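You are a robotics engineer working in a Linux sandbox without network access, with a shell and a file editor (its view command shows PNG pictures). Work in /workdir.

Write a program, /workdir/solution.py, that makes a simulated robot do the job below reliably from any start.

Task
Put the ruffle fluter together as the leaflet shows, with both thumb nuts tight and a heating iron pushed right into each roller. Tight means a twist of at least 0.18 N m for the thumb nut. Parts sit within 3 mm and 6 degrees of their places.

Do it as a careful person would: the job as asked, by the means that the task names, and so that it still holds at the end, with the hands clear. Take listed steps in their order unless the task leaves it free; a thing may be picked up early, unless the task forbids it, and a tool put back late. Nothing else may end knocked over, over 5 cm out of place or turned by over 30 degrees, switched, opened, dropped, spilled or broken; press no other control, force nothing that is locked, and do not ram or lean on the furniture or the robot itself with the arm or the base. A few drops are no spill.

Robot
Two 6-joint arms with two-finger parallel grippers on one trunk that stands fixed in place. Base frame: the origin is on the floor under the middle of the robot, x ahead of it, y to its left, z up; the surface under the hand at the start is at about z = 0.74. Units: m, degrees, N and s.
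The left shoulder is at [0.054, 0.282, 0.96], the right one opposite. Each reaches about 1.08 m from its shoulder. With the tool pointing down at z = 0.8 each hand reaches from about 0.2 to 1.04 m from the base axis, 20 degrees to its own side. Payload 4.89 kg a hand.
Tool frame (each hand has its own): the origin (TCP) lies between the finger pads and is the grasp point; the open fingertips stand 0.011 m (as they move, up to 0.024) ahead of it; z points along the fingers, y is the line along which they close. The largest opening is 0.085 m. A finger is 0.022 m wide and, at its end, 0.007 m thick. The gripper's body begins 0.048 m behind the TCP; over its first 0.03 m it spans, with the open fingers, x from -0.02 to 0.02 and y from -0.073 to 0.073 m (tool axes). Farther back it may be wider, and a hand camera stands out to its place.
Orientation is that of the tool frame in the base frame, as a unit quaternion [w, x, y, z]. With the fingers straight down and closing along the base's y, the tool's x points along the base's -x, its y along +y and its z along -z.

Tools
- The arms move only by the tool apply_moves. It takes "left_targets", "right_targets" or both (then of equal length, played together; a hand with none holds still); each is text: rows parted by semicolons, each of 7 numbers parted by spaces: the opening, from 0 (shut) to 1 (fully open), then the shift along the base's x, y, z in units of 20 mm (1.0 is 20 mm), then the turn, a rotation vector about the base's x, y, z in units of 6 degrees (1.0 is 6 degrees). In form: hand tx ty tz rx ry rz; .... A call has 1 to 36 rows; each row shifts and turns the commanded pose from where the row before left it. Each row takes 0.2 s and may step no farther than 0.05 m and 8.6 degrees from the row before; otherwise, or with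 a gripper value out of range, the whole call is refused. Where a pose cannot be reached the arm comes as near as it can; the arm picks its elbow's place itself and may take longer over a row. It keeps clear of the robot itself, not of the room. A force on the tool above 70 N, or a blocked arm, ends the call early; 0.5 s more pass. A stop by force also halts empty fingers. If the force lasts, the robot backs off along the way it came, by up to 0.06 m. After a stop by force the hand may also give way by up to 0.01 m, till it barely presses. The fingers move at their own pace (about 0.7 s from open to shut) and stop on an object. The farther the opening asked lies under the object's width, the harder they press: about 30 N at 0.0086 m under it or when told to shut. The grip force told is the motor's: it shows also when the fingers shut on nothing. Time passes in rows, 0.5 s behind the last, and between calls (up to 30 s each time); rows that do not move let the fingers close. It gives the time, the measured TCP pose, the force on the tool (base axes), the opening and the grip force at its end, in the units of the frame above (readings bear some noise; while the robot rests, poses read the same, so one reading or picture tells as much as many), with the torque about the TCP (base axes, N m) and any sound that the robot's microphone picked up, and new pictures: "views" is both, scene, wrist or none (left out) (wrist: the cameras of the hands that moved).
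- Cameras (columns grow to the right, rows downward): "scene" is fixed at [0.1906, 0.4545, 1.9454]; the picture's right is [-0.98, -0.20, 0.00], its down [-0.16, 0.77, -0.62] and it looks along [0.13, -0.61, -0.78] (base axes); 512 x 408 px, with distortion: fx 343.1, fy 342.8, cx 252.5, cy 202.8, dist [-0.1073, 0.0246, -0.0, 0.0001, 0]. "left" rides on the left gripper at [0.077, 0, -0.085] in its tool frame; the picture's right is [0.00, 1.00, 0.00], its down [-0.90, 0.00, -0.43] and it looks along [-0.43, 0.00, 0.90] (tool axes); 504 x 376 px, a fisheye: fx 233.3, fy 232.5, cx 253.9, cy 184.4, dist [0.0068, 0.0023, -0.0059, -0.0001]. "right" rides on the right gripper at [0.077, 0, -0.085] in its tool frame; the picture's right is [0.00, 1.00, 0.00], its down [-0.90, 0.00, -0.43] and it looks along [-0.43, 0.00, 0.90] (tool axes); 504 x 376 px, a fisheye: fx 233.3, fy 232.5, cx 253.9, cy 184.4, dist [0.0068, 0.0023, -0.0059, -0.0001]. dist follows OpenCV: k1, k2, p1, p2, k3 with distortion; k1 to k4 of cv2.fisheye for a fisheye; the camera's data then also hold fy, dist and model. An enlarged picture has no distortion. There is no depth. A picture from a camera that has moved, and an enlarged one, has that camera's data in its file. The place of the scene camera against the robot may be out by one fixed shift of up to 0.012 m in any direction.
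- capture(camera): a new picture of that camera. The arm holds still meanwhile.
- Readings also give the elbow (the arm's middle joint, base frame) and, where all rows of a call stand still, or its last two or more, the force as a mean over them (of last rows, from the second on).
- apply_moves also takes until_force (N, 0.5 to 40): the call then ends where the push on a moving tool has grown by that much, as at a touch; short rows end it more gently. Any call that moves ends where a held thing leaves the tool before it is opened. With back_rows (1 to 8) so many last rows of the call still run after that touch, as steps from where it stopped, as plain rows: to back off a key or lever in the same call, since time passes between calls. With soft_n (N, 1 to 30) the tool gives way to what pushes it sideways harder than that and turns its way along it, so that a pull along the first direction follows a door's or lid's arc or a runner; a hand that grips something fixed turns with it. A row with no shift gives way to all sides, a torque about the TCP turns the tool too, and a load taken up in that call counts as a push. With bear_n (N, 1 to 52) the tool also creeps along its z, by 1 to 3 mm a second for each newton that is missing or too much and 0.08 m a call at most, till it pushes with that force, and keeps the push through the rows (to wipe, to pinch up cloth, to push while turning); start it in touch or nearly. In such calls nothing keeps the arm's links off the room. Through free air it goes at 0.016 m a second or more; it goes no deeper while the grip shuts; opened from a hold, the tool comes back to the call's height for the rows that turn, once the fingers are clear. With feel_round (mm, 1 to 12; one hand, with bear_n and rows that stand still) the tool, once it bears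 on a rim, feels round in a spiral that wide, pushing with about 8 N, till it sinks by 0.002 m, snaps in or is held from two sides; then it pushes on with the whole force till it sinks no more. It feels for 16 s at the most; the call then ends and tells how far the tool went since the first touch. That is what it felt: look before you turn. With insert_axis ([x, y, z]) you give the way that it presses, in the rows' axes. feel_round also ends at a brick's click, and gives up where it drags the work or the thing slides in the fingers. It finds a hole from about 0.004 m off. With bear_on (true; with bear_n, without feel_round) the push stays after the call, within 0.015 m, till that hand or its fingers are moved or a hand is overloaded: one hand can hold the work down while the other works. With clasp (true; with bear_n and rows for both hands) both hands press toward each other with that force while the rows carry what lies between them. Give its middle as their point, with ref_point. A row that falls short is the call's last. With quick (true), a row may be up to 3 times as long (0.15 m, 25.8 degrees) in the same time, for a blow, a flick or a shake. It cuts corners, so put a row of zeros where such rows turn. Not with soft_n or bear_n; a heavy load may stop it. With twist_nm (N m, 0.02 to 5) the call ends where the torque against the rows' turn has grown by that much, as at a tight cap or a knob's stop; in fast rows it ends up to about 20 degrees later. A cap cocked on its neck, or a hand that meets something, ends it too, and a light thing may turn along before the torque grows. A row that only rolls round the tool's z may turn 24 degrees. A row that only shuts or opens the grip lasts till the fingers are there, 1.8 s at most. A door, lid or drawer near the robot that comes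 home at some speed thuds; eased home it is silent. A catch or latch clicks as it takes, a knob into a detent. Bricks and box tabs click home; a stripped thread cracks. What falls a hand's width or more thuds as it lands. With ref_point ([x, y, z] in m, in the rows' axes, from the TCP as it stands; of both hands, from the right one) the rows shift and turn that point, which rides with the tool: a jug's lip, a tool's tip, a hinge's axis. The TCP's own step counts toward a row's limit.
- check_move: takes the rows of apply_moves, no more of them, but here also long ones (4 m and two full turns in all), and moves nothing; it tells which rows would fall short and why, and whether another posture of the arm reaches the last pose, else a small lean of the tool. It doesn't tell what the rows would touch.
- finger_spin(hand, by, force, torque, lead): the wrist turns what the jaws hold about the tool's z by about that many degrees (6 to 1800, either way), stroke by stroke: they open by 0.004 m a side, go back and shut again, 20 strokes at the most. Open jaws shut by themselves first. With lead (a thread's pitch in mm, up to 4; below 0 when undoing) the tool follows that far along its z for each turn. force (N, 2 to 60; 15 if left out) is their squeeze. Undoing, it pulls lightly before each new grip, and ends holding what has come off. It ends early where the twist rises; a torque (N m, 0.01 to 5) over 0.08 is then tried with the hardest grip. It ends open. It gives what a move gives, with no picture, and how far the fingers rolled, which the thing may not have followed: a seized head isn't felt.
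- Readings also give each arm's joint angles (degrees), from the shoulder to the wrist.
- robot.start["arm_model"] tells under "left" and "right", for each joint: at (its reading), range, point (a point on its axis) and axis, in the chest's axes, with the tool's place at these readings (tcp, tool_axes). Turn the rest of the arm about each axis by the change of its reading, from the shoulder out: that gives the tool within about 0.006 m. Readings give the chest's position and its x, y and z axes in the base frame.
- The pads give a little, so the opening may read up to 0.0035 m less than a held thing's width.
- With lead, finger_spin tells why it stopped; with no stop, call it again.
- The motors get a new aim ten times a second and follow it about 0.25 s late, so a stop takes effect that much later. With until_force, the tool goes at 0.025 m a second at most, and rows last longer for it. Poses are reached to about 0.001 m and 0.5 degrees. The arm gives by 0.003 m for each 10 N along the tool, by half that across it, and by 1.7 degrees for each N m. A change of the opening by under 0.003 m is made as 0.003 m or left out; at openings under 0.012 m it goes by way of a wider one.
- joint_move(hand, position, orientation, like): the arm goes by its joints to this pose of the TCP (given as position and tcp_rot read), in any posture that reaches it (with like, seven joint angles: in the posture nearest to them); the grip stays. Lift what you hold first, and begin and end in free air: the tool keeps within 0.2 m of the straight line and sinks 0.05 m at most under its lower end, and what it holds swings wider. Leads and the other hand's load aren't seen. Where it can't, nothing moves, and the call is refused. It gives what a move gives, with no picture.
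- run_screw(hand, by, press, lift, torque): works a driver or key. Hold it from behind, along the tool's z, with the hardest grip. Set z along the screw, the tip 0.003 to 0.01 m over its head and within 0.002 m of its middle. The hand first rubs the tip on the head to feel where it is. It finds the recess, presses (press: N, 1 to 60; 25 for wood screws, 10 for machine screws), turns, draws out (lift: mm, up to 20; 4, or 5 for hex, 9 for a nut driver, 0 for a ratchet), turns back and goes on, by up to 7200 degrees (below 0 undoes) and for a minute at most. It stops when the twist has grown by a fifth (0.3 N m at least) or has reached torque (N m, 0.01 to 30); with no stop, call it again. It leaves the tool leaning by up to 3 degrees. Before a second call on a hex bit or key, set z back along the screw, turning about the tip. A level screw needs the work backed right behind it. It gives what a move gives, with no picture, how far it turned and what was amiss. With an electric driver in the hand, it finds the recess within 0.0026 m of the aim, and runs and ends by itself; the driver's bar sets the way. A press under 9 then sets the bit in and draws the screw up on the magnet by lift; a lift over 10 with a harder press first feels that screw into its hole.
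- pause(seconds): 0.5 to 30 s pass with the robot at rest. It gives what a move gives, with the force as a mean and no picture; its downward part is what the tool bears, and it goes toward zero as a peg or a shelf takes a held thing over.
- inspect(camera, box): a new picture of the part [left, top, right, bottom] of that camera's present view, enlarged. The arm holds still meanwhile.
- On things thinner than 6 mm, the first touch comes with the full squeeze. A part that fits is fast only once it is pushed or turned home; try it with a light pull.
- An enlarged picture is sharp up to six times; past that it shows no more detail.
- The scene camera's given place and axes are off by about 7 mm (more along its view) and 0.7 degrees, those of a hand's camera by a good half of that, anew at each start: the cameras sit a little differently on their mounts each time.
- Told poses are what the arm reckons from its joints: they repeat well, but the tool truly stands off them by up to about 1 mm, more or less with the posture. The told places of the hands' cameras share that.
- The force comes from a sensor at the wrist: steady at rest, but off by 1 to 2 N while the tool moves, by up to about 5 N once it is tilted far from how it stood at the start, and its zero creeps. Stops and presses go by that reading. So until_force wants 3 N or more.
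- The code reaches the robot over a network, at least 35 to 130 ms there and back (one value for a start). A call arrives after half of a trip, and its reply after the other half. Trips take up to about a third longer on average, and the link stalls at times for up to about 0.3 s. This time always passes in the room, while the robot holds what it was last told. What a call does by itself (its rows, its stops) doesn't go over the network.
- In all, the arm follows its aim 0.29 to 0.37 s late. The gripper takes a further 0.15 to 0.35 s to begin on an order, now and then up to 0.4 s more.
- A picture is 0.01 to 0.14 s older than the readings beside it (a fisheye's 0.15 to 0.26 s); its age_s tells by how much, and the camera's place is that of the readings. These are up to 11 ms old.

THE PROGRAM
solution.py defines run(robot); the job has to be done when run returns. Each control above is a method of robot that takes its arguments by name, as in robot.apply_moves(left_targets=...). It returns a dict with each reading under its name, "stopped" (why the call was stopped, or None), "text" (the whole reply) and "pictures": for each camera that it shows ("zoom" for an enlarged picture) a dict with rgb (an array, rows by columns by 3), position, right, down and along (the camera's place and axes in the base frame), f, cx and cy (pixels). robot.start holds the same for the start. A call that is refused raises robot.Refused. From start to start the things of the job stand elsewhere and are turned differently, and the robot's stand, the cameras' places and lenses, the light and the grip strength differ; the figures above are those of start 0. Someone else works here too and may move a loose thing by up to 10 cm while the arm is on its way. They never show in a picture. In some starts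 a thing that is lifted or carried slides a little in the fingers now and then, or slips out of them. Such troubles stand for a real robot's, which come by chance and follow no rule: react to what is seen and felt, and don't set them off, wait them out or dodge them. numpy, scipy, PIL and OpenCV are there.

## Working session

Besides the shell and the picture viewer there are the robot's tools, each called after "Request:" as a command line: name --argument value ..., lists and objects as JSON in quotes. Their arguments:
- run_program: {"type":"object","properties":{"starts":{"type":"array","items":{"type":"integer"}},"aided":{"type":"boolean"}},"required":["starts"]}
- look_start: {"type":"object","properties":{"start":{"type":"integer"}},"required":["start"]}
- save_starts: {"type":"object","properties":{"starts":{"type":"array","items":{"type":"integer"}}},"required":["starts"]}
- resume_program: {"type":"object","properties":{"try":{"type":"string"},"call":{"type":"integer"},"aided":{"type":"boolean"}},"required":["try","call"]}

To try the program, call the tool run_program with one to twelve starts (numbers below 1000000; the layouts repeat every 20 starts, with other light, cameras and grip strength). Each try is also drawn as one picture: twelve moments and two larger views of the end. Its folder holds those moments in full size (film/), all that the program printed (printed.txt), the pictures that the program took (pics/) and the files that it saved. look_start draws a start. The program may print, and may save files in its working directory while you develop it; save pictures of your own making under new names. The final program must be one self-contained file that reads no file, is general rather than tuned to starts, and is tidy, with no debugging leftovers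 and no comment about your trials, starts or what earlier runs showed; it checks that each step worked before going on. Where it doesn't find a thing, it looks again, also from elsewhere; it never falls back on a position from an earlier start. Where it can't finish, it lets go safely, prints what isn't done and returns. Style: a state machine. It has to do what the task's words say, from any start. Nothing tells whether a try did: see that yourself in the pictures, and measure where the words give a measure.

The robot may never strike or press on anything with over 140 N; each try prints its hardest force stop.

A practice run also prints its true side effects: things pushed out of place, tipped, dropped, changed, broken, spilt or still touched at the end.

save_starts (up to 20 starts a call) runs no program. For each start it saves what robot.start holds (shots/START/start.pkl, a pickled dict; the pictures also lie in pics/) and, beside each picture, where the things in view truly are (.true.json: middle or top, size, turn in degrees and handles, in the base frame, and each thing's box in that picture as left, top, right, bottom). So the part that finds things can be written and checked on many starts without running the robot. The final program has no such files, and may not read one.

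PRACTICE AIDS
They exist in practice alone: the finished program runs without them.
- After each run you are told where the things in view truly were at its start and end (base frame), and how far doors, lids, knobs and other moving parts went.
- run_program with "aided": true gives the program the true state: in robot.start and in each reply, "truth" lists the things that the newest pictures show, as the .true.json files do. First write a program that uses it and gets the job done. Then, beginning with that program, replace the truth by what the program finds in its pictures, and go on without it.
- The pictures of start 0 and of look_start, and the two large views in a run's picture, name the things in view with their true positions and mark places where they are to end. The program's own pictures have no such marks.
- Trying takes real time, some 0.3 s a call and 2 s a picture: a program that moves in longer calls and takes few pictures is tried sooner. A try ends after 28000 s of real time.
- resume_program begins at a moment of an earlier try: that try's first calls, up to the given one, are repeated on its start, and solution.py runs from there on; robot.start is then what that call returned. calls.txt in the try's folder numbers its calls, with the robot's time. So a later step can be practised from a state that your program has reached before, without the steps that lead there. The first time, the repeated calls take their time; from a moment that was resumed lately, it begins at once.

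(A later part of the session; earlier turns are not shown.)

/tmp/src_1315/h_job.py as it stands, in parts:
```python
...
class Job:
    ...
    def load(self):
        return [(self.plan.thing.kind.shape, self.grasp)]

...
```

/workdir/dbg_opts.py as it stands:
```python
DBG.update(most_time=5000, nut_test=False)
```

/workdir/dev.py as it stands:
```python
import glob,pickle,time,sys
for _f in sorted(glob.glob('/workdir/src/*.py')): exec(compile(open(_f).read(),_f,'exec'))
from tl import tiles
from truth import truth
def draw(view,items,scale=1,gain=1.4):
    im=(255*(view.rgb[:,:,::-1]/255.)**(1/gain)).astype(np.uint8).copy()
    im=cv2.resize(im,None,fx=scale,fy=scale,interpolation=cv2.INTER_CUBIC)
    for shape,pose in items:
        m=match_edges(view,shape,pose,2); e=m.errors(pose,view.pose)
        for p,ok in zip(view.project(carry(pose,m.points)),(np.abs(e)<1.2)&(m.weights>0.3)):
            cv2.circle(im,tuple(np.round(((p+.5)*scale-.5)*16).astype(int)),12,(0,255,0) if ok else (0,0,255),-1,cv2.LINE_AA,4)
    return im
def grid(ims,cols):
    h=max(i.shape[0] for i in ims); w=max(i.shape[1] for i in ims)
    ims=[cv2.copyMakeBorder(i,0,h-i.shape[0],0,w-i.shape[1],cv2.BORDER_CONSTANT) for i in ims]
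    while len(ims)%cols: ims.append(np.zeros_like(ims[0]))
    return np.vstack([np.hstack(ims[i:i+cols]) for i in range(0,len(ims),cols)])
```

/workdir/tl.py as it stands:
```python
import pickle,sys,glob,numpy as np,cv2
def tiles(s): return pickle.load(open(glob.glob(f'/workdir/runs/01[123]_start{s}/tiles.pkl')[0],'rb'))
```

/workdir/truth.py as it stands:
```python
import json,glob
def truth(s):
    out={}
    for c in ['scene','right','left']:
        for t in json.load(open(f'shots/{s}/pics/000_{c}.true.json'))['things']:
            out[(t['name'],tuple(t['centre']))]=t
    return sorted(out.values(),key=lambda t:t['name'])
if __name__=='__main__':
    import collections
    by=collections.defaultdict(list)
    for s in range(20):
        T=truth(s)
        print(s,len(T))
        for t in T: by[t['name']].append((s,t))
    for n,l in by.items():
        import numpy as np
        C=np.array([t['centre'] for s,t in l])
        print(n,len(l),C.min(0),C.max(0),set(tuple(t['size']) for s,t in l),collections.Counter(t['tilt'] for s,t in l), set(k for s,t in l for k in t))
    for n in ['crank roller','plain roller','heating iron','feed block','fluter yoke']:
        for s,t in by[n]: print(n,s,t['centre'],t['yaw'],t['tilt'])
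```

```bash
cd /workdir; cat src/h_job.py; cat dbg.py; cat lg.sh; cat build.py
```

```text
# ---------------------------------------------------------------- the job

SQUEEZE = 9 * MM        # how far under a part's width the fingers are driven
FIRM = 0.3              # N m, the twist to which a thumb nut is turned, if the fingers can give it
TIGHT = 0.21            # N m, the least reading that makes sure of the 0.18 N m asked for
PITCH = 1.0             # mm, of the studs
MOST_MOVES = 16         # moves and setbacks for one step


class State(enum.Enum):
    SURVEY = enum.auto()
    SEEK = enum.auto()
    CHOOSE = enum.auto()
    PICK = enum.auto()
    DRAG = enum.auto()
    PRESS = enum.auto()
    CARRY = enum.auto()
    LINE_UP = enum.auto()
    INSERT = enum.auto()
    CENTRE = enum.auto()
    TIGHTEN = enum.auto()
    LET_GO = enum.auto()
    CHECK = enum.auto()
    RECOVER = enum.auto()
    FINISH = enum.auto()
    END = enum.auto()


class Job:
    """The state machine. Each state is a method of its name, which gives the next state."""

    def __init__(self, robot):
        self.robot, self.scene = robot, Scene()
        self.hands = Hands(robot, self.scene)
        self.surveyor, self.planner = Surveyor(self.hands), Planner(self.hands)
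        self.plan = None
        self.grasp = None       # the pose of the held part in the tool's axes
        self.fluter = None      # the pose of the frame as the working hand last saw it
        self.lost = None        # a part that is no longer where it was last known
        self.driven = None      # the name of the step whose part the hand has just driven home
        self.moves = self.tries = self.most_fitted = 0

    def run(self):
        state = State.SURVEY
        while state is not State.END:
            try:
                state = getattr(self, state.name.lower())()
            except (Trouble, self.robot.Refused) as trouble:
                print(f"{state.name}: {trouble}")
                self.moves += 1
                state = (State.END if state is State.FINISH
                         else State.FINISH if self.moves > MOST_MOVES + 3 else State.RECOVER)
        undone = [step.name for step in self.scene.undone]
        print("Not done: " + ", ".join(undone) if undone else "The fluter is put together.")

    # ---- what the states share

    @property
    def arm(self):
        return self.plan.arm

    @property
    def load(self):
        return [(self.plan.thing.kind.shape, self.grasp)]

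    @property
    def way_in(self):
        return self.fluter[:3, :3] @ self.plan.goal.way_in

    @property
    def held_pose(self):
        """The held part's pose in the fluter's axes."""
        return inverse(self.fluter) @ self.arm.pose @ self.grasp

    @property
    def actual_grip(self):
        return replace(self.plan.grip, tool=inverse(self.grasp))

    def holding(self):
        return self.grasp is not None and -4.5 * MM < self.arm.opening - self.plan.grip.width < 2 * MM

    def tool_for(self, before):
        """The tool pose that puts the held part that far before its goal."""
        return self.fluter @ self.plan.goal.before(before) @ inverse(self.grasp)

    def short_of_goal(self):
        return self.plan.goal.short_by(self.held_pose)

    def frame_in(self, view):
        """The frame's pose as that picture shows it; the hand's own errors drop out against it."""
        known, hiders = self.scene.frame.pose, view.hiders
        view.hiders = [body for body in hiders if body[0] is not FRAME.shape]
        fit = best_fit([view], FRAME.shape, [known], (1.5, 1.5, 0, 0, 0, 0), tries=1)
        view.hiders = hiders
        return fit.pose if fit.share > 0.5 and gap(fit.pose, known)[0] < 3 * MM else known

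    def seen_on_way(self, views):
        """Measures how far the part has got on the way to its goal, in the first picture that shows it
        clearly or else in the best. Gives whether it shows there."""
        thing, goal, most = self.plan.thing, self.plan.goal, 0.45
        for view in views:
            self.fluter = self.frame_in(view)
            starts = [self.fluter @ goal.before(distance) @ spin for distance in np.arange(-2 * MM, goal.lead_in, 2 * MM)
                      for spin in (all_round(X) if thing.kind is CRANK else [np.eye(4)])]
            fit = best_fit([view], thing.kind.shape, starts, (*(1 + 2 * abs(goal.way_in)), 3, 3, 3),
                           axes=self.fluter[:3, :3], tries=4)
            if thing.kind is HALF:
                fit = either_way([view], Thing(HALF, fit.pose), (1, 1, 1, 3, 3, 3), slide=0)
            if fit.share > most:
                most, pose = fit.share, inverse(self.fluter) @ fit.pose
                if goal.is_under_way(pose):
                    pose[:3, 3] = goal.before(goal.short_by(pose))[:3, 3]
                thing.pose = self.scene.frame.pose @ pose
            if most > 0.62:
                break
        return most > 0.45

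    def see_held(self):
        """Measures how the part lies in the fingers."""
        arm, plan, kind = self.arm, self.plan, self.plan.thing.kind
        arm.rest()
        if not self.holding():
            raise Trouble(f"the {kind.name} has slipped out")
        held = Thing(kind, arm.pose @ self.grasp)
        view = self.hands.look(arm, held.hull, 15 * MM)
        fit = in_fingers(view, plan.grip.shape or kind.shape, held.pose, arm.pose, 0.02 if self.tries % 2 else 0.1)
        if fit.share < 0.35:
            raise Trouble(f"the {kind.name} does not show in the fingers")
        self.grasp = inverse(arm.pose) @ fit.pose
        distance, angle = gap(self.actual_grip.tool, plan.grip.tool)
        if distance > 5 * MM or angle > 6:
            cost, plan.stand_off = self.planner.putting(arm, plan.thing, self.actual_grip, plan.goal)
            if np.isinf(cost):
                raise Trouble(f"the {kind.name} has slid too far in the fingers")

    def lay_down(self):
        """Lays the held part on a free spot, or else on what is under it."""
        arm, plan = self.arm, self.plan
        rest = self.moves <= MOST_MOVES + 1 and self.planner.rest_for_held(arm, plan.thing, self.actual_grip)
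        if rest:
            plan.goal = rest
            self.hands.travel(arm, self.tool_for(rest.lead_in), self.load)
        arm.feel(at_height(arm.pose, self.scene.level), 5)

    def release(self, back):
        """Opens the fingers and draws them off in that direction."""
        arm, plan = self.arm, self.plan
        plan.thing.pose, self.grasp = arm.pose @ self.grasp, None
        arm.set_opening(max(arm.opening, plan.grip.width + LET_GO))
        arm.go(moved(arm.pose, back * 0.03), step=0.015)

    # ---- the states

    def survey(self):
        self.surveyor.survey()
        return State.CHOOSE

    def seek(self):
        lost, self.lost = self.lost, None
        self.surveyor.seek(lost.kind, lost.middle)
        return State.SURVEY if self.scene.lacks(lost.kind) else State.CHOOSE

    def choose(self):
        """Ticks off the present step if its part is home, or else plans the next move towards it."""
        scene, self.plan = self.scene, None
        if not scene.undone:
            return State.FINISH
        step = scene.undone[0]
        for thing in scene.on_the_way(step):
            home = any(variant.is_home(scene.in_fluter(thing)) for variant in step.variants())
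            if home and (step.may_slide or self.driven == step.name):
                scene.loose.remove(thing)
                scene.fitted[step] = Thing(step.kind, scene.frame.pose @ step.place)
                if len(scene.fitted) > self.most_fitted:
                    self.most_fitted, self.moves = len(scene.fitted), 0
                return State.CHOOSE
        if self.moves >= MOST_MOVES:
            return State.FINISH
        self.moves += 1
        self.plan, self.driven = self.planner.next_move(step), None
        return State.PICK

    def pick(self):
        arm, thing, grip = self.arm, self.plan.thing, self.plan.grip
        shape, known = thing.kind.shape, thing.pose
        under_way = self.plan.goal.is_under_way(self.scene.in_fluter(thing))
        arm.asked = min(self.plan.opening, FULL_OPENING)
        self.hands.travel(arm, known @ grip.tool @ shift(z=-HOVER))
        view = self.hands.look(arm, thing.middle, shape.radius + 12 * MM, without=thing)
        self.fluter, self.tries = self.scene.frame.pose, 0
        if under_way:
            self.seen_on_way([view])
        else:
            fit = either_way([view], thing, FLAT)
            if fit.share < 0.45:
                raise Trouble(f"the {thing.kind.name} is not where it was seen")
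            thing.pose = fit.pose
        distance, angle = gap(known, thing.pose)
        if distance > 4 * MM or angle > 7 and thing.kind is not NUT:
            return State.CHOOSE
        pose = self.fluter @ self.scene.in_fluter(thing)
        tool = moved(pose @ grip.tool, (0 if grip.width else 5 * MM) * Z)
        arm.go(tool @ shift(z=-0.8 * HOVER), step=0.01)
        if arm.feel(tool, 6):
            arm.go(tool @ shift(z=-HOVER), step=0.01)
            raise Trouble(f"the fingers met something on their way to the {thing.kind.name}")
        if not grip.width:
            return State.PRESS if under_way else State.DRAG
        arm.trim(tool)
        arm.set_opening(grip.width - SQUEEZE)
        self.grasp = inverse(arm.pose) @ pose
        self.grasp = moved(self.grasp, (inverse(grip.tool) - self.grasp)[:3, 3] * Y)
        self.scene.loose.remove(thing)
        if not self.holding():
            raise Trouble(f"the fingers did not shut on the {thing.kind.name}")
        if under_way:
            return State.INSERT
        arm.go(moved(arm.pose, 0.03 * Z), step=0.01)
        return State.CARRY

    def drag(self):
        arm, thing = self.arm, self.plan.thing
        way = (self.scene.frame.pose @ self.plan.goal.place - thing.pose)[:3, 3]
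        if not arm.feel(moved(arm.pose, -0.016 * Z), 4):
            raise Trouble(f"the fingers did not come down on the {thing.kind.name}")
        arm.move(moved(arm.pose, way), step=4 * MM, bear_n=5, insert_axis=[0, 0, -1])
        arm.go(moved(arm.pose, 0.03 * Z), step=0.01)
        thing.pose = moved(thing.pose, way)
        return State.RECOVER

    def press(self):
        """Pushes a part down that has stuck in its fork."""
        start, short = self.arm.pose, self.plan.goal.short_by(self.scene.in_fluter(self.plan.thing))
        self.arm.feel(moved(start, (short + 0.01) * self.way_in), 12)
        self.arm.go(start @ shift(z=-HOVER), step=0.01)
        return State.CHECK

    def carry(self):
        self.see_held()
        self.hands.travel(self.arm, self.tool_for(self.plan.goal.lead_in + 4 * MM), self.load)
        return State.LINE_UP

    def line_up(self):
        arm, goal = self.arm, self.plan.goal
        self.see_held()
        if goal.name != FREE_SPOT:
            held = Thing(goal.kind, arm.pose @ self.grasp)
            view = self.hands.look(arm, held.middle, max(goal.kind.shape.radius + 8 * MM, 40 * MM))
            view.hiders.append(held.body)
            self.fluter = self.frame_in(view)
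        arm.trim(self.tool_for(goal.lead_in))
        return State.INSERT

    def insert(self):
        arm, goal, stand_off = self.arm, self.plan.goal, self.plan.stand_off
        enough = 10 * MM if goal.screwed else stand_off + (6 if goal.may_slide or self.tries else 2.5) * MM
        arm.feel(self.tool_for(stand_off or -6 * MM), 8)
        if self.holding() and self.short_of_goal() > enough and not goal.may_slide and goal.kind is not IRON:
            arm.wriggle(self.way_in)
        if not self.holding():
            raise Trouble(f"the {goal.kind.name} has slipped out")
        if self.short_of_goal() < enough:
            return State.TIGHTEN if goal.screwed else State.CENTRE if goal.centred else State.LET_GO
        self.tries += 1
        arm.go(moved(arm.pose, (self.short_of_goal() - goal.lead_in - 2 * MM) * self.way_in), step=0.01)
        if self.tries > 3:
            raise Trouble(f"the {goal.kind.name} does not go in")
        return State.LINE_UP

    def centre(self):
        """Feels for both ends of a roller's play and leaves it midway, so that the next bearings pass its barrel."""
        arm, along = self.arm, self.fluter[:3, 0]
        start, ends = moved(arm.pose, 0.5 * MM * Z), []
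        for side in (1, -1):
            arm.move(moved(start, side * 6 * MM * along), step=0.6 * MM, until_force=4)
            ends.append((arm.pose - start)[:3, 3] @ along)
        arm.trim(moved(start, np.mean(ends) * along), 0.25 * MM)
        return State.LET_GO

    def tighten(self):
        """Takes the nut anew, square to its stud, and spins it down. The spin overrates the twist,
        so that slow strokes follow, in which the wrist measures it."""
        arm, plan = self.arm, self.plan
        short, most = self.short_of_goal(), 0
        arm.set_opening(plan.grip.width + LET_GO)
        self.grasp = inverse(plan.grip.tool)
        arm.trim(self.tool_for(short))
        for _ in range(11):
            if most > TIGHT / 2 or arm.spin(FIRM, PITCH):
                arm.set_opening(plan.grip.width + LET_GO)
                arm.trim(self.tool_for(0))
                most = max(most, arm.wrench(FIRM))
            if most >= FIRM:
                break
        if most < TIGHT:
            raise Trouble("the thumb nut does not get tight")
        return State.LET_GO

    def let_go(self):
        self.scene.loose.append(self.plan.thing)
        self.driven = self.plan.goal.name
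        self.release(-self.way_in)
        return State.CHECK

    def check(self):
        """Measures where the part has come to rest. A bearing that stays up sits on the barrel of a
        roller, which then has to be centred again."""
        scene, goal, thing = self.scene, self.plan.goal, self.plan.thing
        thing.pose = scene.frame.pose @ goal.place
        views = self.hands.looks_at(thing, 0.2, 0.025, [self.way_in])
        if not self.seen_on_way(itertools.islice(views, 3)):
            raise Trouble(f"the {thing.kind.name} is not to be seen in its place")
        rollers = [step for step in scene.fitted if step.centred]
        pose = scene.in_fluter(thing)
        stuck = goal.is_under_way(pose) and goal.short_by(pose) > (8 if self.plan.grip.width else 2.5) * MM
        if stuck and rollers and thing.kind in (HALF, DOUBLE):
            scene.loose.append(scene.fitted.pop(rollers[-1]))
        return State.CHOOSE

    def recover(self):
        """Frees the hand, and notes where the part that it was after has to be sought."""
        if self.grasp is not None:
            self.arm.rest()
            under_way = self.plan.goal.is_under_way(self.held_pose)
            if self.holding() and not under_way:
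                self.lay_down()
            self.release(-self.way_in if under_way else Z)
        if self.plan:
            self.lost, self.plan = self.plan.thing, None
            if self.lost in self.scene.loose:
                self.scene.loose.remove(self.lost)
        return State.FINISH if self.moves >= MOST_MOVES else State.SEEK if self.lost else State.SURVEY

    def finish(self):
        for arm in self.hands.arms:
            self.hands.park(arm)
        return State.END


def run(robot):
    Job(robot).run()
# ---- development harness (not part of the final program)
import pickle, time, os
DBG = dict(stop_after=None, resume=None)
exec(open('/workdir/dbg_opts.py').read())
class Spy:
    def __init__(s, robot): s.robot, s.calls, s.clock, s.grip = robot, 0, 0, 0
    def __getattr__(s, k):
        f = getattr(s.robot, k)
        if not callable(f) or k == 'Refused': return f
        def call(**a):
            r = f(**a); s.calls += 1
            if 'clock' in r: s.clock = r['clock']
            if 'left_force' in r: s.last = r; g = max(r['left_grasp_force'], r['right_grasp_force']); s.grip = g if g > 5 else s.grip
            if 'truth' in r and r['truth'] and 'truths' in s.__dict__: s.truths.update({(t['name'], *t['centre']): t for t in r['truth']})
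            if r.get('stopped') or k == 'finger_spin':
                side = a.get('hand') or ('left' if 'left_targets' in a else 'right')
                log('   stop', s.calls, side, r[side + '_position'], r.get('stopped'), (r['fingers rolled'], r['strokes']) if k == 'finger_spin' else '')
            return r
        return call
LOG = []
def log(*a):
    with open('log.txt', 'a') as f: f.write(' '.join(str(x) for x in a) + '\n')
def r1(v, k=1): return np.round(np.asarray(v, float), k).tolist()
def show(p): v = untwist(p); return r1(np.r_[v[:3] / MM, np.degrees(v[3:])])
SHAPES = {id(k.shape): k.name for k in (FRAME, RACK, HALF, DOUBLE, BUFFER, CRANK, PLAIN, YOKE, NUT, FEED, IRON, CRANK_ARM)}
SHAPES.update({id(g.shape): k.name for k in (IRON, HALF, DOUBLE, BUFFER) for g in k.grips})
def name_of(shape):
    return SHAPES.get(id(shape)) or next(('gripper', o) for o in range(88) if gripper_shape(o, True) is shape)
_look = Arm.look
VIEWS = []
def look(self, point, radius):
    v = _look(self, point, radius); v.n = len(VIEWS); v.call = self.robot.calls; v.fits = []; v.state = STATE[0]; v.side = self.side; v.tool = self.pose
    VIEWS.append(v); return v
Arm.look = look
_fits_from = fits_from
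def fits_from(views, shape, starts, *a, **k):
    fits = _fits_from(views, shape, starts, *a, **k); fit = best(fits)
    for v in views:
        if hasattr(v, 'fits'): v.fits.append((name_of(shape), fit.pose, fit.share, starts[0], [(name_of(s), p) for s, p in v.hiders]))
    if STATE[0] not in ('survey', 'seek'): log('   fit', views[0].n, name_of(shape), 'share', round(fit.share, 2), 'merit', round(fit.merit), 'vs start', r1(k.get('axes', np.eye(3)).T @ (carry(fit.pose, shape.middle) - carry(starts[0], shape.middle)) / MM), r1(k.get('axes', np.eye(3)).T @ np.degrees(untwist(fit.pose @ inverse(starts[0]))[3:])))
    return fits
SAVED = [0]
def flush(final=False):
    os.makedirs('views', exist_ok=True)
    for v in VIEWS[SAVED[0]:]:
        pickle.dump(dict(jpg=cv2.imencode('.png', v.rgb.astype(np.uint8))[1] if DBG.get('png') else cv2.imencode('.jpg', v.rgb.astype(np.uint8), [1, 97, cv2.IMWRITE_JPEG_SAMPLING_FACTOR, cv2.IMWRITE_JPEG_SAMPLING_FACTOR_444])[1], told=v.told, f=v.f, centre=v.centre, mount=v.sight.mount, offset=v.sight.offset, colour=v.sight.table_colour,
                         fits=v.fits, state=v.state, side=v.side, tool=v.tool, gripper=name_of(v.gripper[0]), call=v.call), open(f'views/{v.n:03d}.pkl', 'wb'))
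    for k in range(SAVED[0], len(VIEWS)): VIEWS[k] = None
    SAVED[0] = len(VIEWS)
STATE = ['']; LOST = ['']; N0 = []
def snapshot(job):
    sc = job.scene
    th = lambda t: t and (t.kind.name, t.pose, t.quality)
    return dict(frame=th(sc.frame), rack=th(sc.rack), loose=[th(t) for t in sc.loose], fitted={s.name: th(t) for s, t in sc.fitted.items()},
                ground=sc.ground and sc.ground.__dict__, workplace=sc.workplace, sights=[(a.sight.mount, a.sight.table_colour, a.told_camera, a.asked) for a in job.hands.arms], offsets=[a.sight.offset for a in job.hands.arms], driven=job.driven, rounds=job.surveyor.rounds)
def restore(job, d):
    K = {k.name: k for k in (FRAME, RACK, HALF, DOUBLE, BUFFER, CRANK, PLAIN, YOKE, NUT, FEED, IRON)}
    th = lambda t: t and Thing(K[t[0]], t[1], t[2]); sc = job.scene
    sc.frame, sc.rack, sc.loose = th(d['frame']), th(d['rack']), [th(t) for t in d['loose']]
    sc.fitted = {s: th(d['fitted'][s.name]) for s in sc.steps if s.name in d['fitted']}
    sc.ground = Ground.__new__(Ground); sc.ground.__dict__.update(d['ground']); sc.workplace = d['workplace']
    for a, (m, c, t, asked) in zip(job.hands.arms, d['sights']): a.sight.mount, a.sight.table_colour, a.told_camera, a.asked = m, c, t, asked
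    job.surveyor.rounds = d['rounds']; job.driven = d.get('driven')
    for a, o in zip(job.hands.arms, d.get('offsets', ())): a.sight.offset = o
def wrap(name):
    f = getattr(Job, name)
    def g(self):
        STATE[0] = name; t0 = time.process_time(); spy = self.robot
        if name == 'survey' and DBG['resume']:
            restore(self, pickle.load(open(DBG['resume'], 'rb'))); DBG['resume'] = None
            if not DBG.get('resume_survey'): return State.CHOOSE
        if name == 'drag': log('   drag from', r1(self.plan.thing.middle / MM))
        if name == 'seek': LOST[0] = self.lost.kind.name; spy.truths = {}
        if name == 'choose':
            os.makedirs('snap', exist_ok=True); pickle.dump(snapshot(self), open(f'snap/{spy.calls}.pkl', 'wb'))
            N0.append(len(self.scene.fitted))
            if N0[-1] - N0[0] >= DBG.get('more', 99) or spy.clock > DBG.get('most_time', 1500) or DBG['stop_after'] is not None and len(self.scene.fitted) >= DBG['stop_after']: return State.FINISH
        log(name.upper(), 'call', spy.calls, 'view', len(VIEWS), 't', getattr(spy, 'clock', 0), self.scene.undone[0].name if name == 'choose' and self.scene.undone else '')
        try:
            return f(self)
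        except Exception as e:
            log('   !!!', type(e).__name__, e); raise
        finally:
            p, sc = self.plan, self.scene
            if name == 'seek':
                for t in getattr(spy, 'truths', {}).values():
                    if LOST[0].split()[0] in t['name']: log('   true', t['name'], t['centre'], t.get('yaw'), t.get('tilt'))
                for t in sc.loose[-1:]: log('   last loose', t.kind.name, r1(t.middle, 4), 'up', r1(t.pose[2, :3], 2), 'q', round(t.quality, 2))
            if name == 'survey' and sc.frame:
                for a in self.hands.arms: log('   mount', a.side, show(a.sight.mount), r1(a.sight.offset / MM))
                for t in [sc.frame, sc.rack, *sc.loose]: t and log('   ', t.kind.name, r1(t.middle, 4), 'yaw', round(heading(t.pose[:3, 0]), 1), 'up', r1(t.pose[2, :3], 2), 'q', round(t.quality, 2))
            if name == 'choose' and p:
                log('   plan', p.arm.side, p.thing.kind.name, r1(p.thing.middle, 3), '->', p.goal.name, 'tilts', round(angle_between(-Z, (p.thing.pose @ p.grip.tool)[:3, 2])), round(angle_between(-Z, (p.goal.place @ p.grip.tool)[:3, 2])),
                    'grip', r1(p.grip.tool[:3, 3] / MM), r1(p.grip.tool[:3, 0], 2), 'open', r1(p.opening / MM), 'standoff', r1(p.stand_off / MM), 'cost', r1(p.cost), 'goalcost', r1(p.goal.cost), 'cpu', r1(time.process_time() - t0))
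            if name in ('pick', 'carry', 'line_up') and self.grasp is not None:
                log('   opening', r1(p.arm.opening / MM), 'grasp vs nominal (tool axes)', r1((carry(self.grasp, p.thing.kind.shape.middle) - carry(inverse(p.grip.tool), p.thing.kind.shape.middle)) / MM), show(self.grasp @ p.grip.tool)[3:])
            flush()
    setattr(Job, name, g)
_carry = Job.carry
RNG = [None]
def carry_or_drop(self):
    RNG[0] = RNG[0] or np.random.default_rng(int(abs(self.robot.start['left_position'][0]) * 1e5 + abs(self.robot.start['right_position'][1]) * 1e7) + DBG.get('seed', 0))
    rng, arm, kind = RNG[0], self.arm, self.plan.thing.kind
    p = DBG.get('drop', 0); p = p.get(kind.name, p.get('', 0)) if isinstance(p, dict) else p
    if rng.random() > p or self.moves > DBG.get('drop_moves', 1): return _carry(self)
    poses, last = [], arm.pose
    for w in self.hands.route(arm, self.tool_for(self.plan.goal.lead_in + 4 * MM), self.load):
        poses += arm.way(last, w, 0.04); last = w
    k = int(rng.integers(0, len(poses))); rows, last = [], arm.pose
    poses = (poses + [poses[-1]] * 3)[:k + 3][-36:] if k + 3 <= 36 else poses[:36]
    for i, pose in enumerate(poses):
        spin = Rotation.from_matrix(pose[:3, :3] @ last[:3, :3].T).as_rotvec(degrees=True)
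        o = arm.asked if i < len(poses) - 3 else min(FULL_OPENING, self.plan.grip.width + 8 * MM)
        rows.append(' '.join(f'{v:.5f}' for v in (o / FULL_OPENING, *(pose[:3, 3] - last[:3, 3]) / 0.02, *spin / 6))); last = pose
    arm.read(self.robot.apply_moves(**{arm.side + '_targets': ';'.join(rows)})); arm.still = False; arm.rest()
    log('   DROP', kind.name, 'at', r1(self.held_pose[:3, 3] / MM, 0)); arm.set_opening(arm.asked)
    raise Trouble('dropped on purpose')
Job.carry = carry_or_drop
for _s in State:
    if _s is not State.END: wrap(_s.name.lower())
_examine = Surveyor.examine
def examine(self, guess):
    t = _examine(self, guess)
    log('   examine', len(VIEWS), guess.kind.name, r1(guess.middle, 3), round(guess.quality, 2), '->', t.kind.name, r1(t.middle, 3), r1(t.pose[2, :3], 2), round(t.quality, 2)); return t
Surveyor.examine = examine
_centre = Arm.trim
def trim(self, pose, within=0.4 * MM):
    _centre(self, pose, within)
    if STATE[0] == 'centre': log('   trim miss', r1((self.pose - pose)[:3, 3] / MM, 2), 'y', r1(self.pose[1, 3] / MM))
Arm.trim = trim
_short = Job.short_of_goal
def short(self):
    p = self.plan; now = inverse(self.fluter) @ p.arm.pose @ self.grasp
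    log('   at', r1((now - p.goal.place)[:3, 3] / MM), show(now @ inverse(p.goal.place))[3:], 'force', r1(self.robot.last[p.arm.side + '_force'])); return _short(self)
Job.short_of_goal = short
_wrench = Arm.wrench
def wrench(self, enough):
    seen, play = [], self.play
    def spy_play(*a, **k):
        r = play(*a, **k); seen.append(self.twist); return r
    self.play = spy_play; most = _wrench(self, enough); del self.play
    log('   wrench', round(most, 2), seen[1:-1], 'grip', self.robot.grip); return most
Arm.wrench = wrench
def nut_test(job, spy):
    sc = job.scene
    for step in [s for s in sc.steps if s.screwed]:
        thing = sc.fitted[step]; plan = job.planner.plan(thing, [step]); arm = plan.arm
        tool = thing.pose @ plan.grip.tool; arm.asked = plan.opening
        job.hands.travel(arm, tool @ shift(z=-HOVER)); arm.feel(tool, 6); arm.trim(tool); arm.rest(); z = arm.twist; arm.set_opening(0); out = []
        for k in range(4):
            arm.play([swung(arm.pose, arm.pose[:3, 3], Z, -6)]); out.append(round(arm.twist - z, 2))
        print('nut test', step.name, *out)
        arm.set_opening(plan.opening); arm.go(moved(arm.pose, 0.04 * Z), step=0.015)
    for arm in job.hands.arms: job.hands.park(arm)
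def run(robot):
    t0 = time.time(); spy = Spy(robot)
    if DBG.get('resumes'):
        clock = robot.start['clock']; import re
        for run_, call_ in DBG['resumes']:
            t = float(re.search(rf'CHOOSE call {call_} view \d+ t ([\d.]+)', open(f'/workdir/runs/{run_}/log.txt').read())[1])
            if abs(t - clock) < 3: DBG['resume'] = f'/workdir/runs/{run_}/snap/{call_}.pkl'
    if DBG['resume']:
        first = pickle.load(open(DBG.get('start') or os.path.dirname(DBG['resume']) + '/../start.pkl', 'rb'))
        spy.start = {**first, **robot.start, 'pictures': first['pictures']}
    pickle.dump(spy.start, open('start.pkl', 'wb'))
    job = Job(spy); job.run()
    if DBG.get('nut_test') and not job.scene.undone: nut_test(job, spy)
    print('calls', spy.calls, 'views', len(VIEWS), 'clock', spy.clock, 'real', round(time.time() - t0))
#!/bin/bash
# lg.sh RUN : compact log
grep -v "^PICK\|^CARRY\|^LINE_UP\|^INSERT\|^LET_GO\|^CHECK" $(ls -d /workdir/runs/*$1 | tail -1)/log.txt | sed 's/vs start//; s/grasp vs nominal (tool axes)/G/; s/; the commanded pose.*//; s/the force on the tool changed by as much as was asked/touch/; s/, / /g; s/-0\.0\b/0/g; s/\b0\.0\b/0/g'
import sys,glob
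def build(extra=None,out='/workdir/solution.py',only=None):
    fs=sorted(glob.glob('/workdir/src/*.py'))
    s=''.join(open(f).read() for f in fs if only is None or f.split('/')[-1][0] in only)
    if extra: s+='\n\n'+open(extra).read()
    open(out,'w').write(s.rstrip('\n')+'\n')
if __name__=='__main__':
    build(sys.argv[1] if len(sys.argv)>1 else None,only=sys.argv[2] if len(sys.argv)>2 else None)
```

```bash
cd /workdir; ls runs | tail -15; python3 - <<'E'
import pickle,cv2,glob
for n in (0,5,13,25,60):
    d=pickle.load(open(f'runs/034_start62/views/{n:03d}.pkl','rb')); print(cv2.imdecode(d['jpg'],1).shape)
E
cat runs/034_start62/printed.txt; cat t_survey.py | head -40; du -sh runs; df -h /workdir | tail -1; ps aux --sort=-rss | head -5
```

```text
031_start41
032_start49
033_start50
034_start60
034_start62
034_start63
034_start66
034_start67
034_start71
034_start72
034_start73
034_start75
034_start76
034_start78
034_start79
(504, 504, 3)
(504, 504, 3)
(504, 504, 3)
(504, 504, 3)
(504, 504, 3)
INSERT: the half bearing does not go in
The fluter is put together.
calls 784 views 152 clock 1949.3 real 2767
import pickle
def run(robot):
    arms={s:Arm(robot,s) for s in('left','right')}
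    out=[]; orig=robot.inspect
    class R:
        def __getattr__(s,k): return getattr(robot,k)
        def inspect(s,**k):
            r=orig(**k); s.last=r['pictures']['zoom']; return r
    rr=R()
    for a in arms.values(): a.robot=rr
    home=lambda a:make_pose(DOWN,(0.42,a.sign*0.58,1.1))
    arms['left'].go(home(arms['left']))
    for side,ys in(('right',(-0.31,-0.07)),('left',(0.17,0.41))):
        a=arms[side]
        for y,xs in zip(ys,((0.43,0.67,0.91),(0.91,0.67,0.43))):
            for x in xs:
                P=np.array([x,y,0.75]); T=a.steepest_viewpoint(P,0.40)
                a.go(T); v=a.look(P,0.15); out.append((rr.last,side,a.pose,P))
                o,i,roll,bend=a.linkage(a.pose)
                print(side,x,y,np.round(a.pose[:3,3],3),round(roll,1),round(bend,1),round(np.linalg.norm(i-a.base),3),[l for l in a.text.split('\n') if l.startswith(side+'_joint')]) if 0 else None
        a.go(home(a))
    pickle.dump(out,open('tiles.pkl','wb'))
5.4G	runs
/dev/vda        252G  6.9G   75G   9% /
USER       PID %CPU %MEM    VSZ   RSS TTY      STAT START   TIME COMMAND
root         1  0.5  0.3  66528 14304 ?        S<Ll 00:22   4:24 /process_api --firecracker-init --addr 0.0.0.0:2024 --max-ws-buffer-size 32768 --block-local-connections --log-vsock-port 5002 --control-vsock-port 5001 --listen-vsock-port 2024 --tcp-readiness-only --auth-required
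agent    17600  0.0  0.1   7112  4212 ?        R    14:31   0:00 ps aux --sort=-rss
agent      445  0.0  0.0   6084  3532 ?        Ss   00:23   0:00 bash /dev/fd/3
```

```bash
cd /workdir; ./lg.sh 034_start62 | grep -n "CHOOSE" | head -5; ./lg.sh 034_start62 | awk '/CHOOSE/{c++} c>=3 && c<=4' | cut -c1-190 | head -75
```

```text
28:CHOOSE call 105 view 34 t 266.7 left lower half bearing
48:CHOOSE call 132 view 39 t 327.0 left lower half bearing
49:CHOOSE call 132 view 39 t 327.0 right lower half bearing
70:CHOOSE call 151 view 43 t 368.2 right lower half bearing
118:CHOOSE call 221 view 58 t 494.8 right lower half bearing
CHOOSE call 132 view 39 t 327.0 right lower half bearing
   plan right half bearing [0.382 0.097 0.749] -> free spot tilts 30 60 grip [0 12.0 -12.8] [0 0.87 0.5] open 30.8 standoff 0 cost 39.1 goalcost 30.0 cpu 1.6
   fit 39 half bearing share 0.95 merit 131  [-0.1 -0.2 0] [0 0 -0.3]
   fit 39 half bearing share 0.8 merit 100  [-0.1 -0.2 0] [0 0 -0.3]
   fit 39 half bearing share 0.83 merit 108  [-0.5 -0.1 0] [0 0 -0.3]
   opening 18.9 G [0.2 0 -0.3] [0.3 0 0.2]
   fit 40 half bearing share 0.81 merit 87  [0 1.5 0] [0.5 0 -0.1]
   fit 40 half bearing share 0.8 merit 85  [0 -0.1 0.1] [-0.3 0.1 -0.1]
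   fit 40 half bearing share 0.88 merit 109  [3.3 -0.1 7.0] [-0.2 30.0 0]
   opening 18.9 G [0.2 -0.2 -0.2] [0.4 0.1 -0.1]
   fit 41 half bearing share 0.66 merit 43  [0 2.1 0] [0.3 0 -0.1]
   fit 41 half bearing share 1.0 merit 132  [0 0 2.3] [0 -0.6 0.1]
   opening 18.9 G [-1.8 0.3 0.9] [0.5 -0.5 0.2]
   stop 146 right [0.4007 0.1068 0.7684] stopped in row 8 (right hand): touch
   at [0 0.2 -2.0] [0.1 -0.2 -0.1] force [1.2 -0.8 0.5]
   at [0 0.2 -2.0] [0.1 -0.2 -0.1] force [1.2 -0.8 0.5]
   fit 42 frame share 0 merit 0  [0 0 0] [0 0 0]
   fit 42 half bearing share 0.93 merit 155  [-1.0 0.2 2.2] [0.1 0.2 -0.4]
   fit 42 half bearing share 0.92 merit 152  [0.1 0.2 -0.2] [0 0 0]
   fit 42 half bearing share 0.79 merit 93  [0 0.2 -0.1] [0.1 0 0]
   fit 42 half bearing share 0.79 merit 93  [0 0.2 -0.1] [0.1 0 0]
CHOOSE call 151 view 43 t 368.2 right lower half bearing
   plan right half bearing [0.4 0.085 0.757] -> right lower half bearing tilts 45 45 grip [0 13.8 21.8] [0 0.71 -0.71] open 30.8 standoff 0 cost 10.1 goalcost 0 cpu 3.1
   fit 43 half bearing share 0.95 merit 138  [0.4 0.9 0] [0 0 0.5]
   fit 43 half bearing share 0.89 merit 113  [0.4 0.9 0] [0 0 0.5]
   fit 43 half bearing share 0.89 merit 113  [0.4 0.9 0] [0 0 0.5]
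   opening 18.9 G [0.4 0 0.5] [-0.2 -0.2 -0.2]
   fit 44 half bearing share 0.56 merit 13  [0 1.4 0] [-0.7 0 0.1]
   fit 44 half bearing share 0.84 merit 76  [0.1 -0.1 2.4] [-0.3 1.1 0.2]
   opening 18.9 G [-1.3 -0.3 2.2] [-1.2 0.9 -0.7]
   fit 45 half bearing share 0.76 merit 61  [0 2.6 0] [0.3 0 -0.4]
   fit 45 half bearing share 0.83 merit 76  [0.1 0.1 0.1] [-0.1 1.6 -0.3]
   fit 46 frame share 0.83 merit 67  [0.1 -0.3 0] [0 0 0]
   opening 18.9 G [-1.1 0.8 2.2] [-1.5 2.5 -1.2]
   stop 173 right [0.5854 -0.1273 0.8676] stopped in row 9 (right hand): touch
   at [0.4 1.8 71.2] [0.6 -0.2 -0.3] force [1.9 3.7 -1.1]
   at [0.4 1.8 71.2] [0.6 -0.2 -0.3] force [1.9 3.7 -1.1]
   at [0.4 1.8 71.2] [0.6 -0.2 -0.3] force [1.9 3.7 -1.1]
   fit 47 half bearing share 0.83 merit 73  [0 2.0 0] [-0.1 0 -0.4]
   fit 47 half bearing share 0.9 merit 82  [0.1 0 0.1] [0.2 1.4 -0.2]
   fit 47 half bearing share 0.9 merit 82  [1.2 0 7.5] [0.2 31.4 -0.2]
   fit 48 frame share 0.68 merit 35  [0.2 -0.1 0] [0 0 0]
   opening 18.9 G [-1.0 1.2 2.2] [-1.9 3.9 -1.7]
   stop 182 right [0.5852 -0.1269 0.8653] stopped in row 9 (right hand): touch
   at [-0.1 1.6 69.2] [0.4 -0.1 0.3] force [4.5 2.5 -3.2]
   at [-0.1 1.6 69.2] [0.4 -0.1 0.3] force [4.5 2.5 -3.2]
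   at [-0.1 1.6 69.2] [0.4 -0.1 0.3] force [4.5 2.5 -3.2]
   fit 49 half bearing share 0.79 merit 63  [0 1.3 0] [0.3 0 0]
   fit 49 half bearing share 0.86 merit 79  [0 0 0.2] [-0.1 0.1 -0.1]
   fit 50 frame share 0.7 merit 39  [0.1 0 0] [0 0 0]
   opening 18.9 G [-0.8 1.0 2.4] [-1.9 4.0 -1.9]
   stop 191 right [0.5852 -0.1268 0.8651] stopped in row 9 (right hand): touch
   at [-0.1 1.8 68.8] [0.5 0 0.6] force [0.1 2.9 -0.5]
   at [-0.1 1.8 68.8] [0.5 0 0.6] force [0.1 2.9 -0.5]
   at [-0.1 1.8 68.8] [0.5 0 0.6] force [0.1 2.9 -0.5]
   fit 51 half bearing share 0.88 merit 78  [0 1.8 0] [-0.1 0 -0.1]
   fit 51 half bearing share 0.9 merit 83  [0 0 0] [-0.1 -0.1 -0.1]
   fit 52 frame share 0.69 merit 37  [0.2 0.1 0] [0 0 0]
   opening 18.9 G [-0.9 1.3 2.3] [-2.1 3.8 -1.8]
   stop 200 right [0.5853 -0.1272 0.8651] stopped in row 9 (right hand): touch
   at [0.1 1.7 68.8] [0.4 0.1 0.6] force [3.9 3.4 -2.4]
   at [0.1 1.7 68.8] [0.4 0.1 0.6] force [3.9 3.4 -2.4]
   at [0.1 1.7 68.8] [0.4 0.1 0.6] force [3.9 3.4 -2.4]
   !!! Trouble the half bearing does not go in
RECOVER call 201 view 53 t 453.3 
   stop 204 right [0.3995 0.069 0.7649] stopped in row 8 (right hand): touch
SEEK call 206 view 53 t 466.2 
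   examine 58 half bearing [0.401 0.084 0.749] 0.86 -> half bearing [0.4 0.084 0.749] [0.01 0 1.0] 0.92
   last loose half bearing [0.4005 0.0841 0.7493] up [0.01 0 1.0] q 0.92
```

```bash
cd /workdir; python3 sv.py 034_start62 43-48 -c 3
```

```text
(no output)
```

View /workdir/v/a.png

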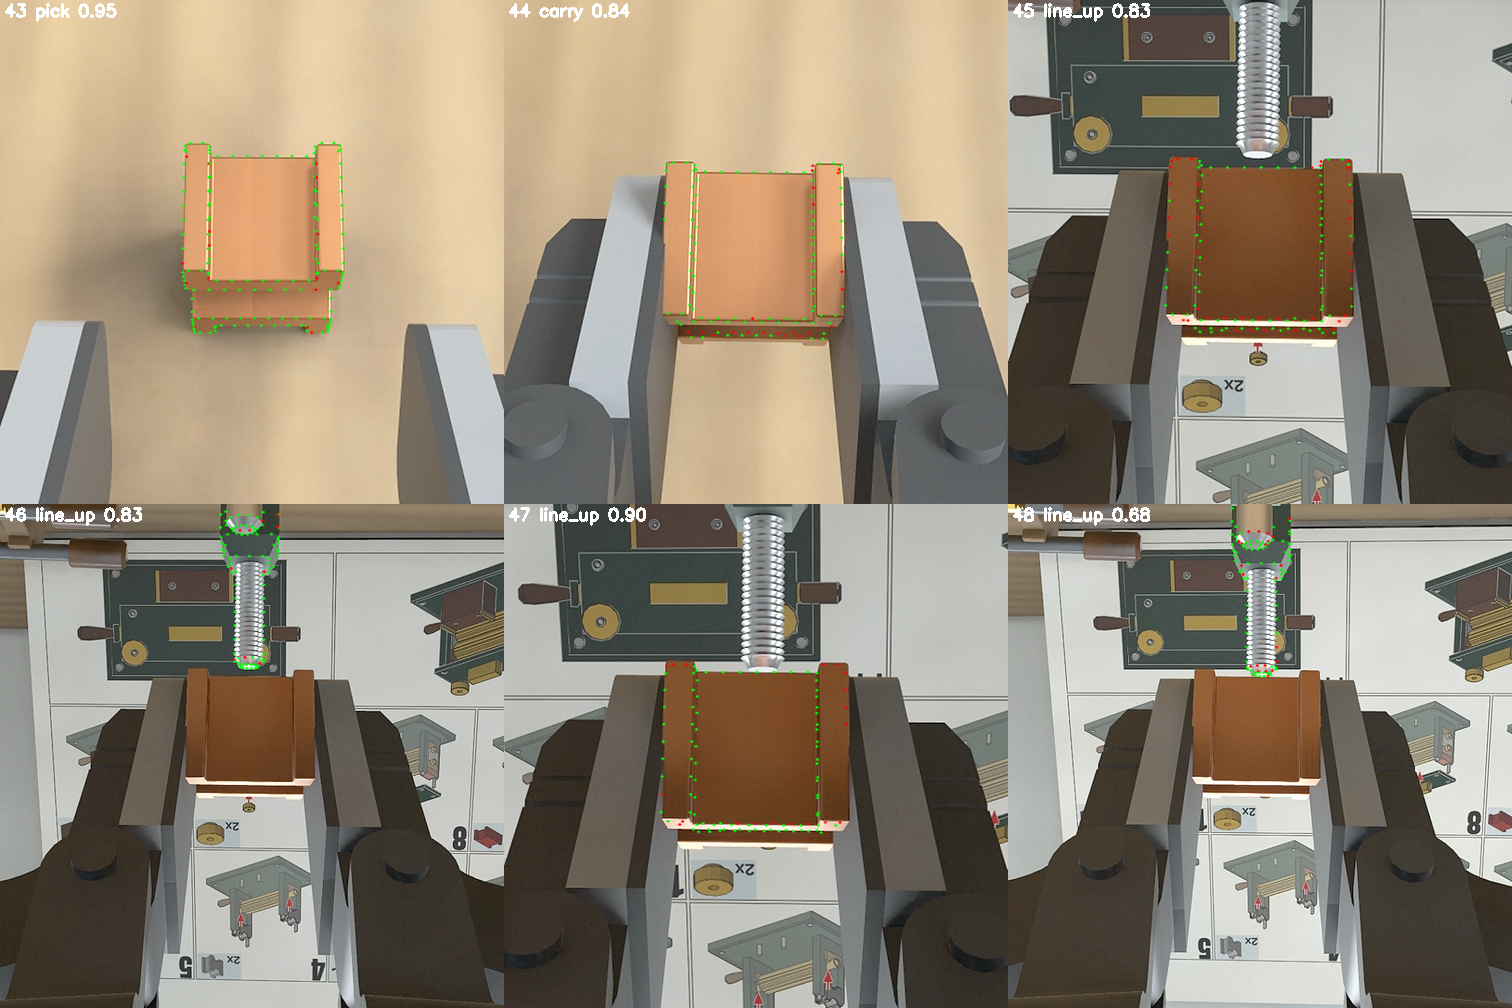

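```bash
cd /workdir; cat t14.py; cat t33.py; cat dev.py; cat sv.py
```

```text
from sv import *
import re
def held_views(run):
    for f in sorted(glob.glob(f'{rundir(run)}/views/*.pkl')):
        d=pickle.load(open(f,'rb'))
        if d['state'] in('carry','line_up') and d['fits'] and d['fits'][0][0]!='frame': yield int(f[-7:-4]),d
if __name__=='__main__':
  ims=[]
  for run in sys.argv[2:]:
    prev=None
    for n,d in held_views(run):
        name,pose,share,start,hid=d['fits'][0]
        if not re.search(sys.argv[1],name): continue
        v=load_view(run,n); v.hiders=[(shape_of(a),b) for a,b in hid]
        if d['state']=='line_up' and prev is not None and prev[0]==n-1: start=d['tool']@prev[1]
        t=time.time(); g=min(K[name].grips,key=lambda g:gap(g.tool,inverse(start)@d['tool'])[1]); fit=in_fingers(v,g.shape or K[name].shape,start,d['tool'],0.2); prev=n,inverse(d['tool'])@fit.pose
        c=K[name].shape.middle; R=d['tool'][:3,:3]
        print(run[4:],n,d['state'],name,round(fit.share,2),'was',round(share,2),np.round(R.T@(carry(fit.pose,c)-carry(start,c))/MM,1),np.round(R.T@np.degrees(untwist(fit.pose@inverse(start))[3:]),1),round(time.time()-t,1))
        c=(v.project(carry(fit.pose,c))*2).astype(int); im=cv2.copyMakeBorder(draw(v,[(K[name].shape,fit.pose)],2),300,300,300,300,0); im=im[c[1]+40:c[1]+480,c[0]+190:c[0]+410].copy(); cv2.putText(im,str(n),(4,16),0,.55,(255,255,255),2); ims.append(im)
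  cv2.imwrite('v/a.png',grid(ims[:24],8))
from t14 import *
import multiprocessing as mp
def one(c):
    run,n=c; v=load_view(run,n); d=v.d; name,pose,share,start,hid=d['fits'][0]; v.hiders=[(shape_of(a),b) for a,b in hid]; tool=d['tool']
    k=K[name]; g=min(k.grips,key=lambda g:gap(g.tool,inverse(start)@tool)[1]); shape=g.shape or k.shape
    closing,pads=tool[:3,1],carry(tool,(0,0,.015)); level=unit(np.cross(Z,closing)); pivot={"axes":np.column_stack([level,closing,np.cross(level,closing)]),"centre":pads}
    out=[]
    for off in (-1.5,0,1.5):
        p=moved(start,off*MM*closing)
        a=refine([v],shape,p,(0,.5,0,1,0,1),2*MM,**pivot)
        b=best_fit([v],shape,[moved(p,s*MM*closing) for s in (-1.6,-.8,0,.8,1.6)],(0,.5,0,1,0,1),rough=MM,**pivot).pose
        out.append([best_fit([v],shape,[q],(0,.5,3,1,5,1),rough=.7*MM,**pivot).share-share for q in (a,b)])
    return name,out
C=[(r[5:],n) for r in sorted(glob.glob('runs/028_start4[148]'))+['runs/033_start50'] for n,d in held_views(r[5:]) if d['state']=='line_up']
with mp.Pool(2) as p: R=p.map(one,C)
for name in sorted({r[0] for r in R}):
    a=np.array([r[1] for r in R if r[0]==name]); print(name,len(a),'lost old',(a[...,0]<-.1).sum(0),'new',(a[...,1]<-.1).sum(0),'mean',a.mean((0,1)).round(2))
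import glob,pickle,time,sys
for _f in sorted(glob.glob('/workdir/src/*.py')): exec(compile(open(_f).read(),_f,'exec'))
from tl import tiles
from truth import truth
def draw(view,items,scale=1,gain=1.4):
    im=(255*(view.rgb[:,:,::-1]/255.)**(1/gain)).astype(np.uint8).copy()
    im=cv2.resize(im,None,fx=scale,fy=scale,interpolation=cv2.INTER_CUBIC)
    for shape,pose in items:
        m=match_edges(view,shape,pose,2); e=m.errors(pose,view.pose)
        for p,ok in zip(view.project(carry(pose,m.points)),(np.abs(e)<1.2)&(m.weights>0.3)):
            cv2.circle(im,tuple(np.round(((p+.5)*scale-.5)*16).astype(int)),12,(0,255,0) if ok else (0,0,255),-1,cv2.LINE_AA,4)
    return im
def grid(ims,cols):
    h=max(i.shape[0] for i in ims); w=max(i.shape[1] for i in ims)
    ims=[cv2.copyMakeBorder(i,0,h-i.shape[0],0,w-i.shape[1],cv2.BORDER_CONSTANT) for i in ims]
    while len(ims)%cols: ims.append(np.zeros_like(ims[0]))
    return np.vstack([np.hstack(ims[i:i+cols]) for i in range(0,len(ims),cols)])
# show saved views with their fits: sv.py RUN n n n ... [-s scale] [-c cols] [-g]
from dev import *
K={k.name:k for k in(FRAME,RACK,HALF,DOUBLE,BUFFER,CRANK,PLAIN,YOKE,NUT,FEED,IRON,CRANK_ARM)}
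def shape_of(n): return K[n].shape if isinstance(n,str) else gripper_shape(n[1],True)
def rundir(r): return r if '/' in r else sorted(glob.glob(f'/workdir/runs/*{r}'))[-1]
def load_view(run,n):
    d=pickle.load(open(f'{rundir(run)}/views/{n:03d}.pkl','rb'))
    pic=dict(rgb=cv2.imdecode(d['jpg'],1),right=d['told'][:3,0],down=d['told'][:3,1],along=d['told'][:3,2],position=d['told'][:3,3],f=d['f'],cx=d['centre'][0],cy=d['centre'][1])
    v=View(pic,Sight(d['mount'],d.get('offset',np.zeros(3)),d['colour'])); v.gripper=(shape_of(d['gripper']),d['tool']); v.hiders=[v.gripper]; v.d=d; return v
def picture(run,n,scale=1,grip=False,plain=False):
    v=load_view(run,n); d=v.d; im=draw(v,[],scale)
    fits=[] if plain else d['fits'] if d['state'] not in('survey','seek') else sorted(d['fits'],key=lambda f:-f[2])[:12]
    last={}
    for f in fits: last[(f[0],*np.round(f[1][:2,3]/.03))]=max(f,last.get((f[0],*np.round(f[1][:2,3]/.03)),f),key=lambda f:f[2])
    for name,pose,share,start,hiders in last.values():
        v.hiders=[(shape_of(a),b) for a,b in hiders]
        o=draw(v,[(shape_of(name),pose)],scale); m=(o!=draw(v,[],scale)).any(2); im[m]=o[m]
    if grip:
        for c in v.gripper[0].corners:
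            m=v.silhouette([(type('S',(),dict(corners=[c])),v.gripper[1])])
            for k in cv2.findContours(cv2.resize(m,None,fx=scale,fy=scale,interpolation=cv2.INTER_NEAREST),cv2.RETR_EXTERNAL,cv2.CHAIN_APPROX_SIMPLE)[0]: cv2.polylines(im,[k],True,(255,200,0),1)
    cv2.putText(im,f"{n} {d['state']} "+' '.join(f'{f[2]:.2f}' for f in last.values())[:30],(4,16),0,.55,(255,255,255),2); return im
def scene_of(run,snap=None):
    d=pickle.load(open(f'{rundir(run)}/snap/{snap}.pkl' if snap else sorted(glob.glob(f'{rundir(run)}/snap/*.pkl'),key=lambda f:int(f.split('/')[-1][:-4]))[0],'rb'))
    th=lambda t:t and Thing(K[t[0]],t[1],t[2]); sc=Scene()
    sc.frame,sc.rack,sc.loose=th(d['frame']),th(d['rack']),[th(t) for t in d['loose']]
    sc.fitted={s:th(d['fitted'][s.name]) for s in sc.steps if s.name in d['fitted']}
    sc.ground=Ground.__new__(Ground); sc.ground.__dict__.update(d['ground']); sc.workplace=d['workplace']; return sc
class NoHands:
    def __init__(s,scene): s.scene=scene
if __name__=='__main__':
    import argparse; ap=argparse.ArgumentParser(); ap.add_argument('run'); ap.add_argument('n',nargs='+'); ap.add_argument('-s',type=float,default=1); ap.add_argument('-c',type=int,default=3); ap.add_argument('-g',action='store_true'); ap.add_argument('-p',action='store_true'); a=ap.parse_args()
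    ns=[(r,k) for x in a.n for r,y in [x.split(':') if ':' in x else (a.run,x)] for k in (range(int(y.split('-')[0]),int(y.split('-')[-1])+1))]
    im=grid([picture(r,n,max(1,int(a.s)),a.g,a.p) for r,n in ns],min(a.c,len(ns)))
    cv2.imwrite('v/a.png',im if a.s>=1 else cv2.resize(im,None,fx=a.s,fy=a.s,interpolation=cv2.INTER_AREA))
```

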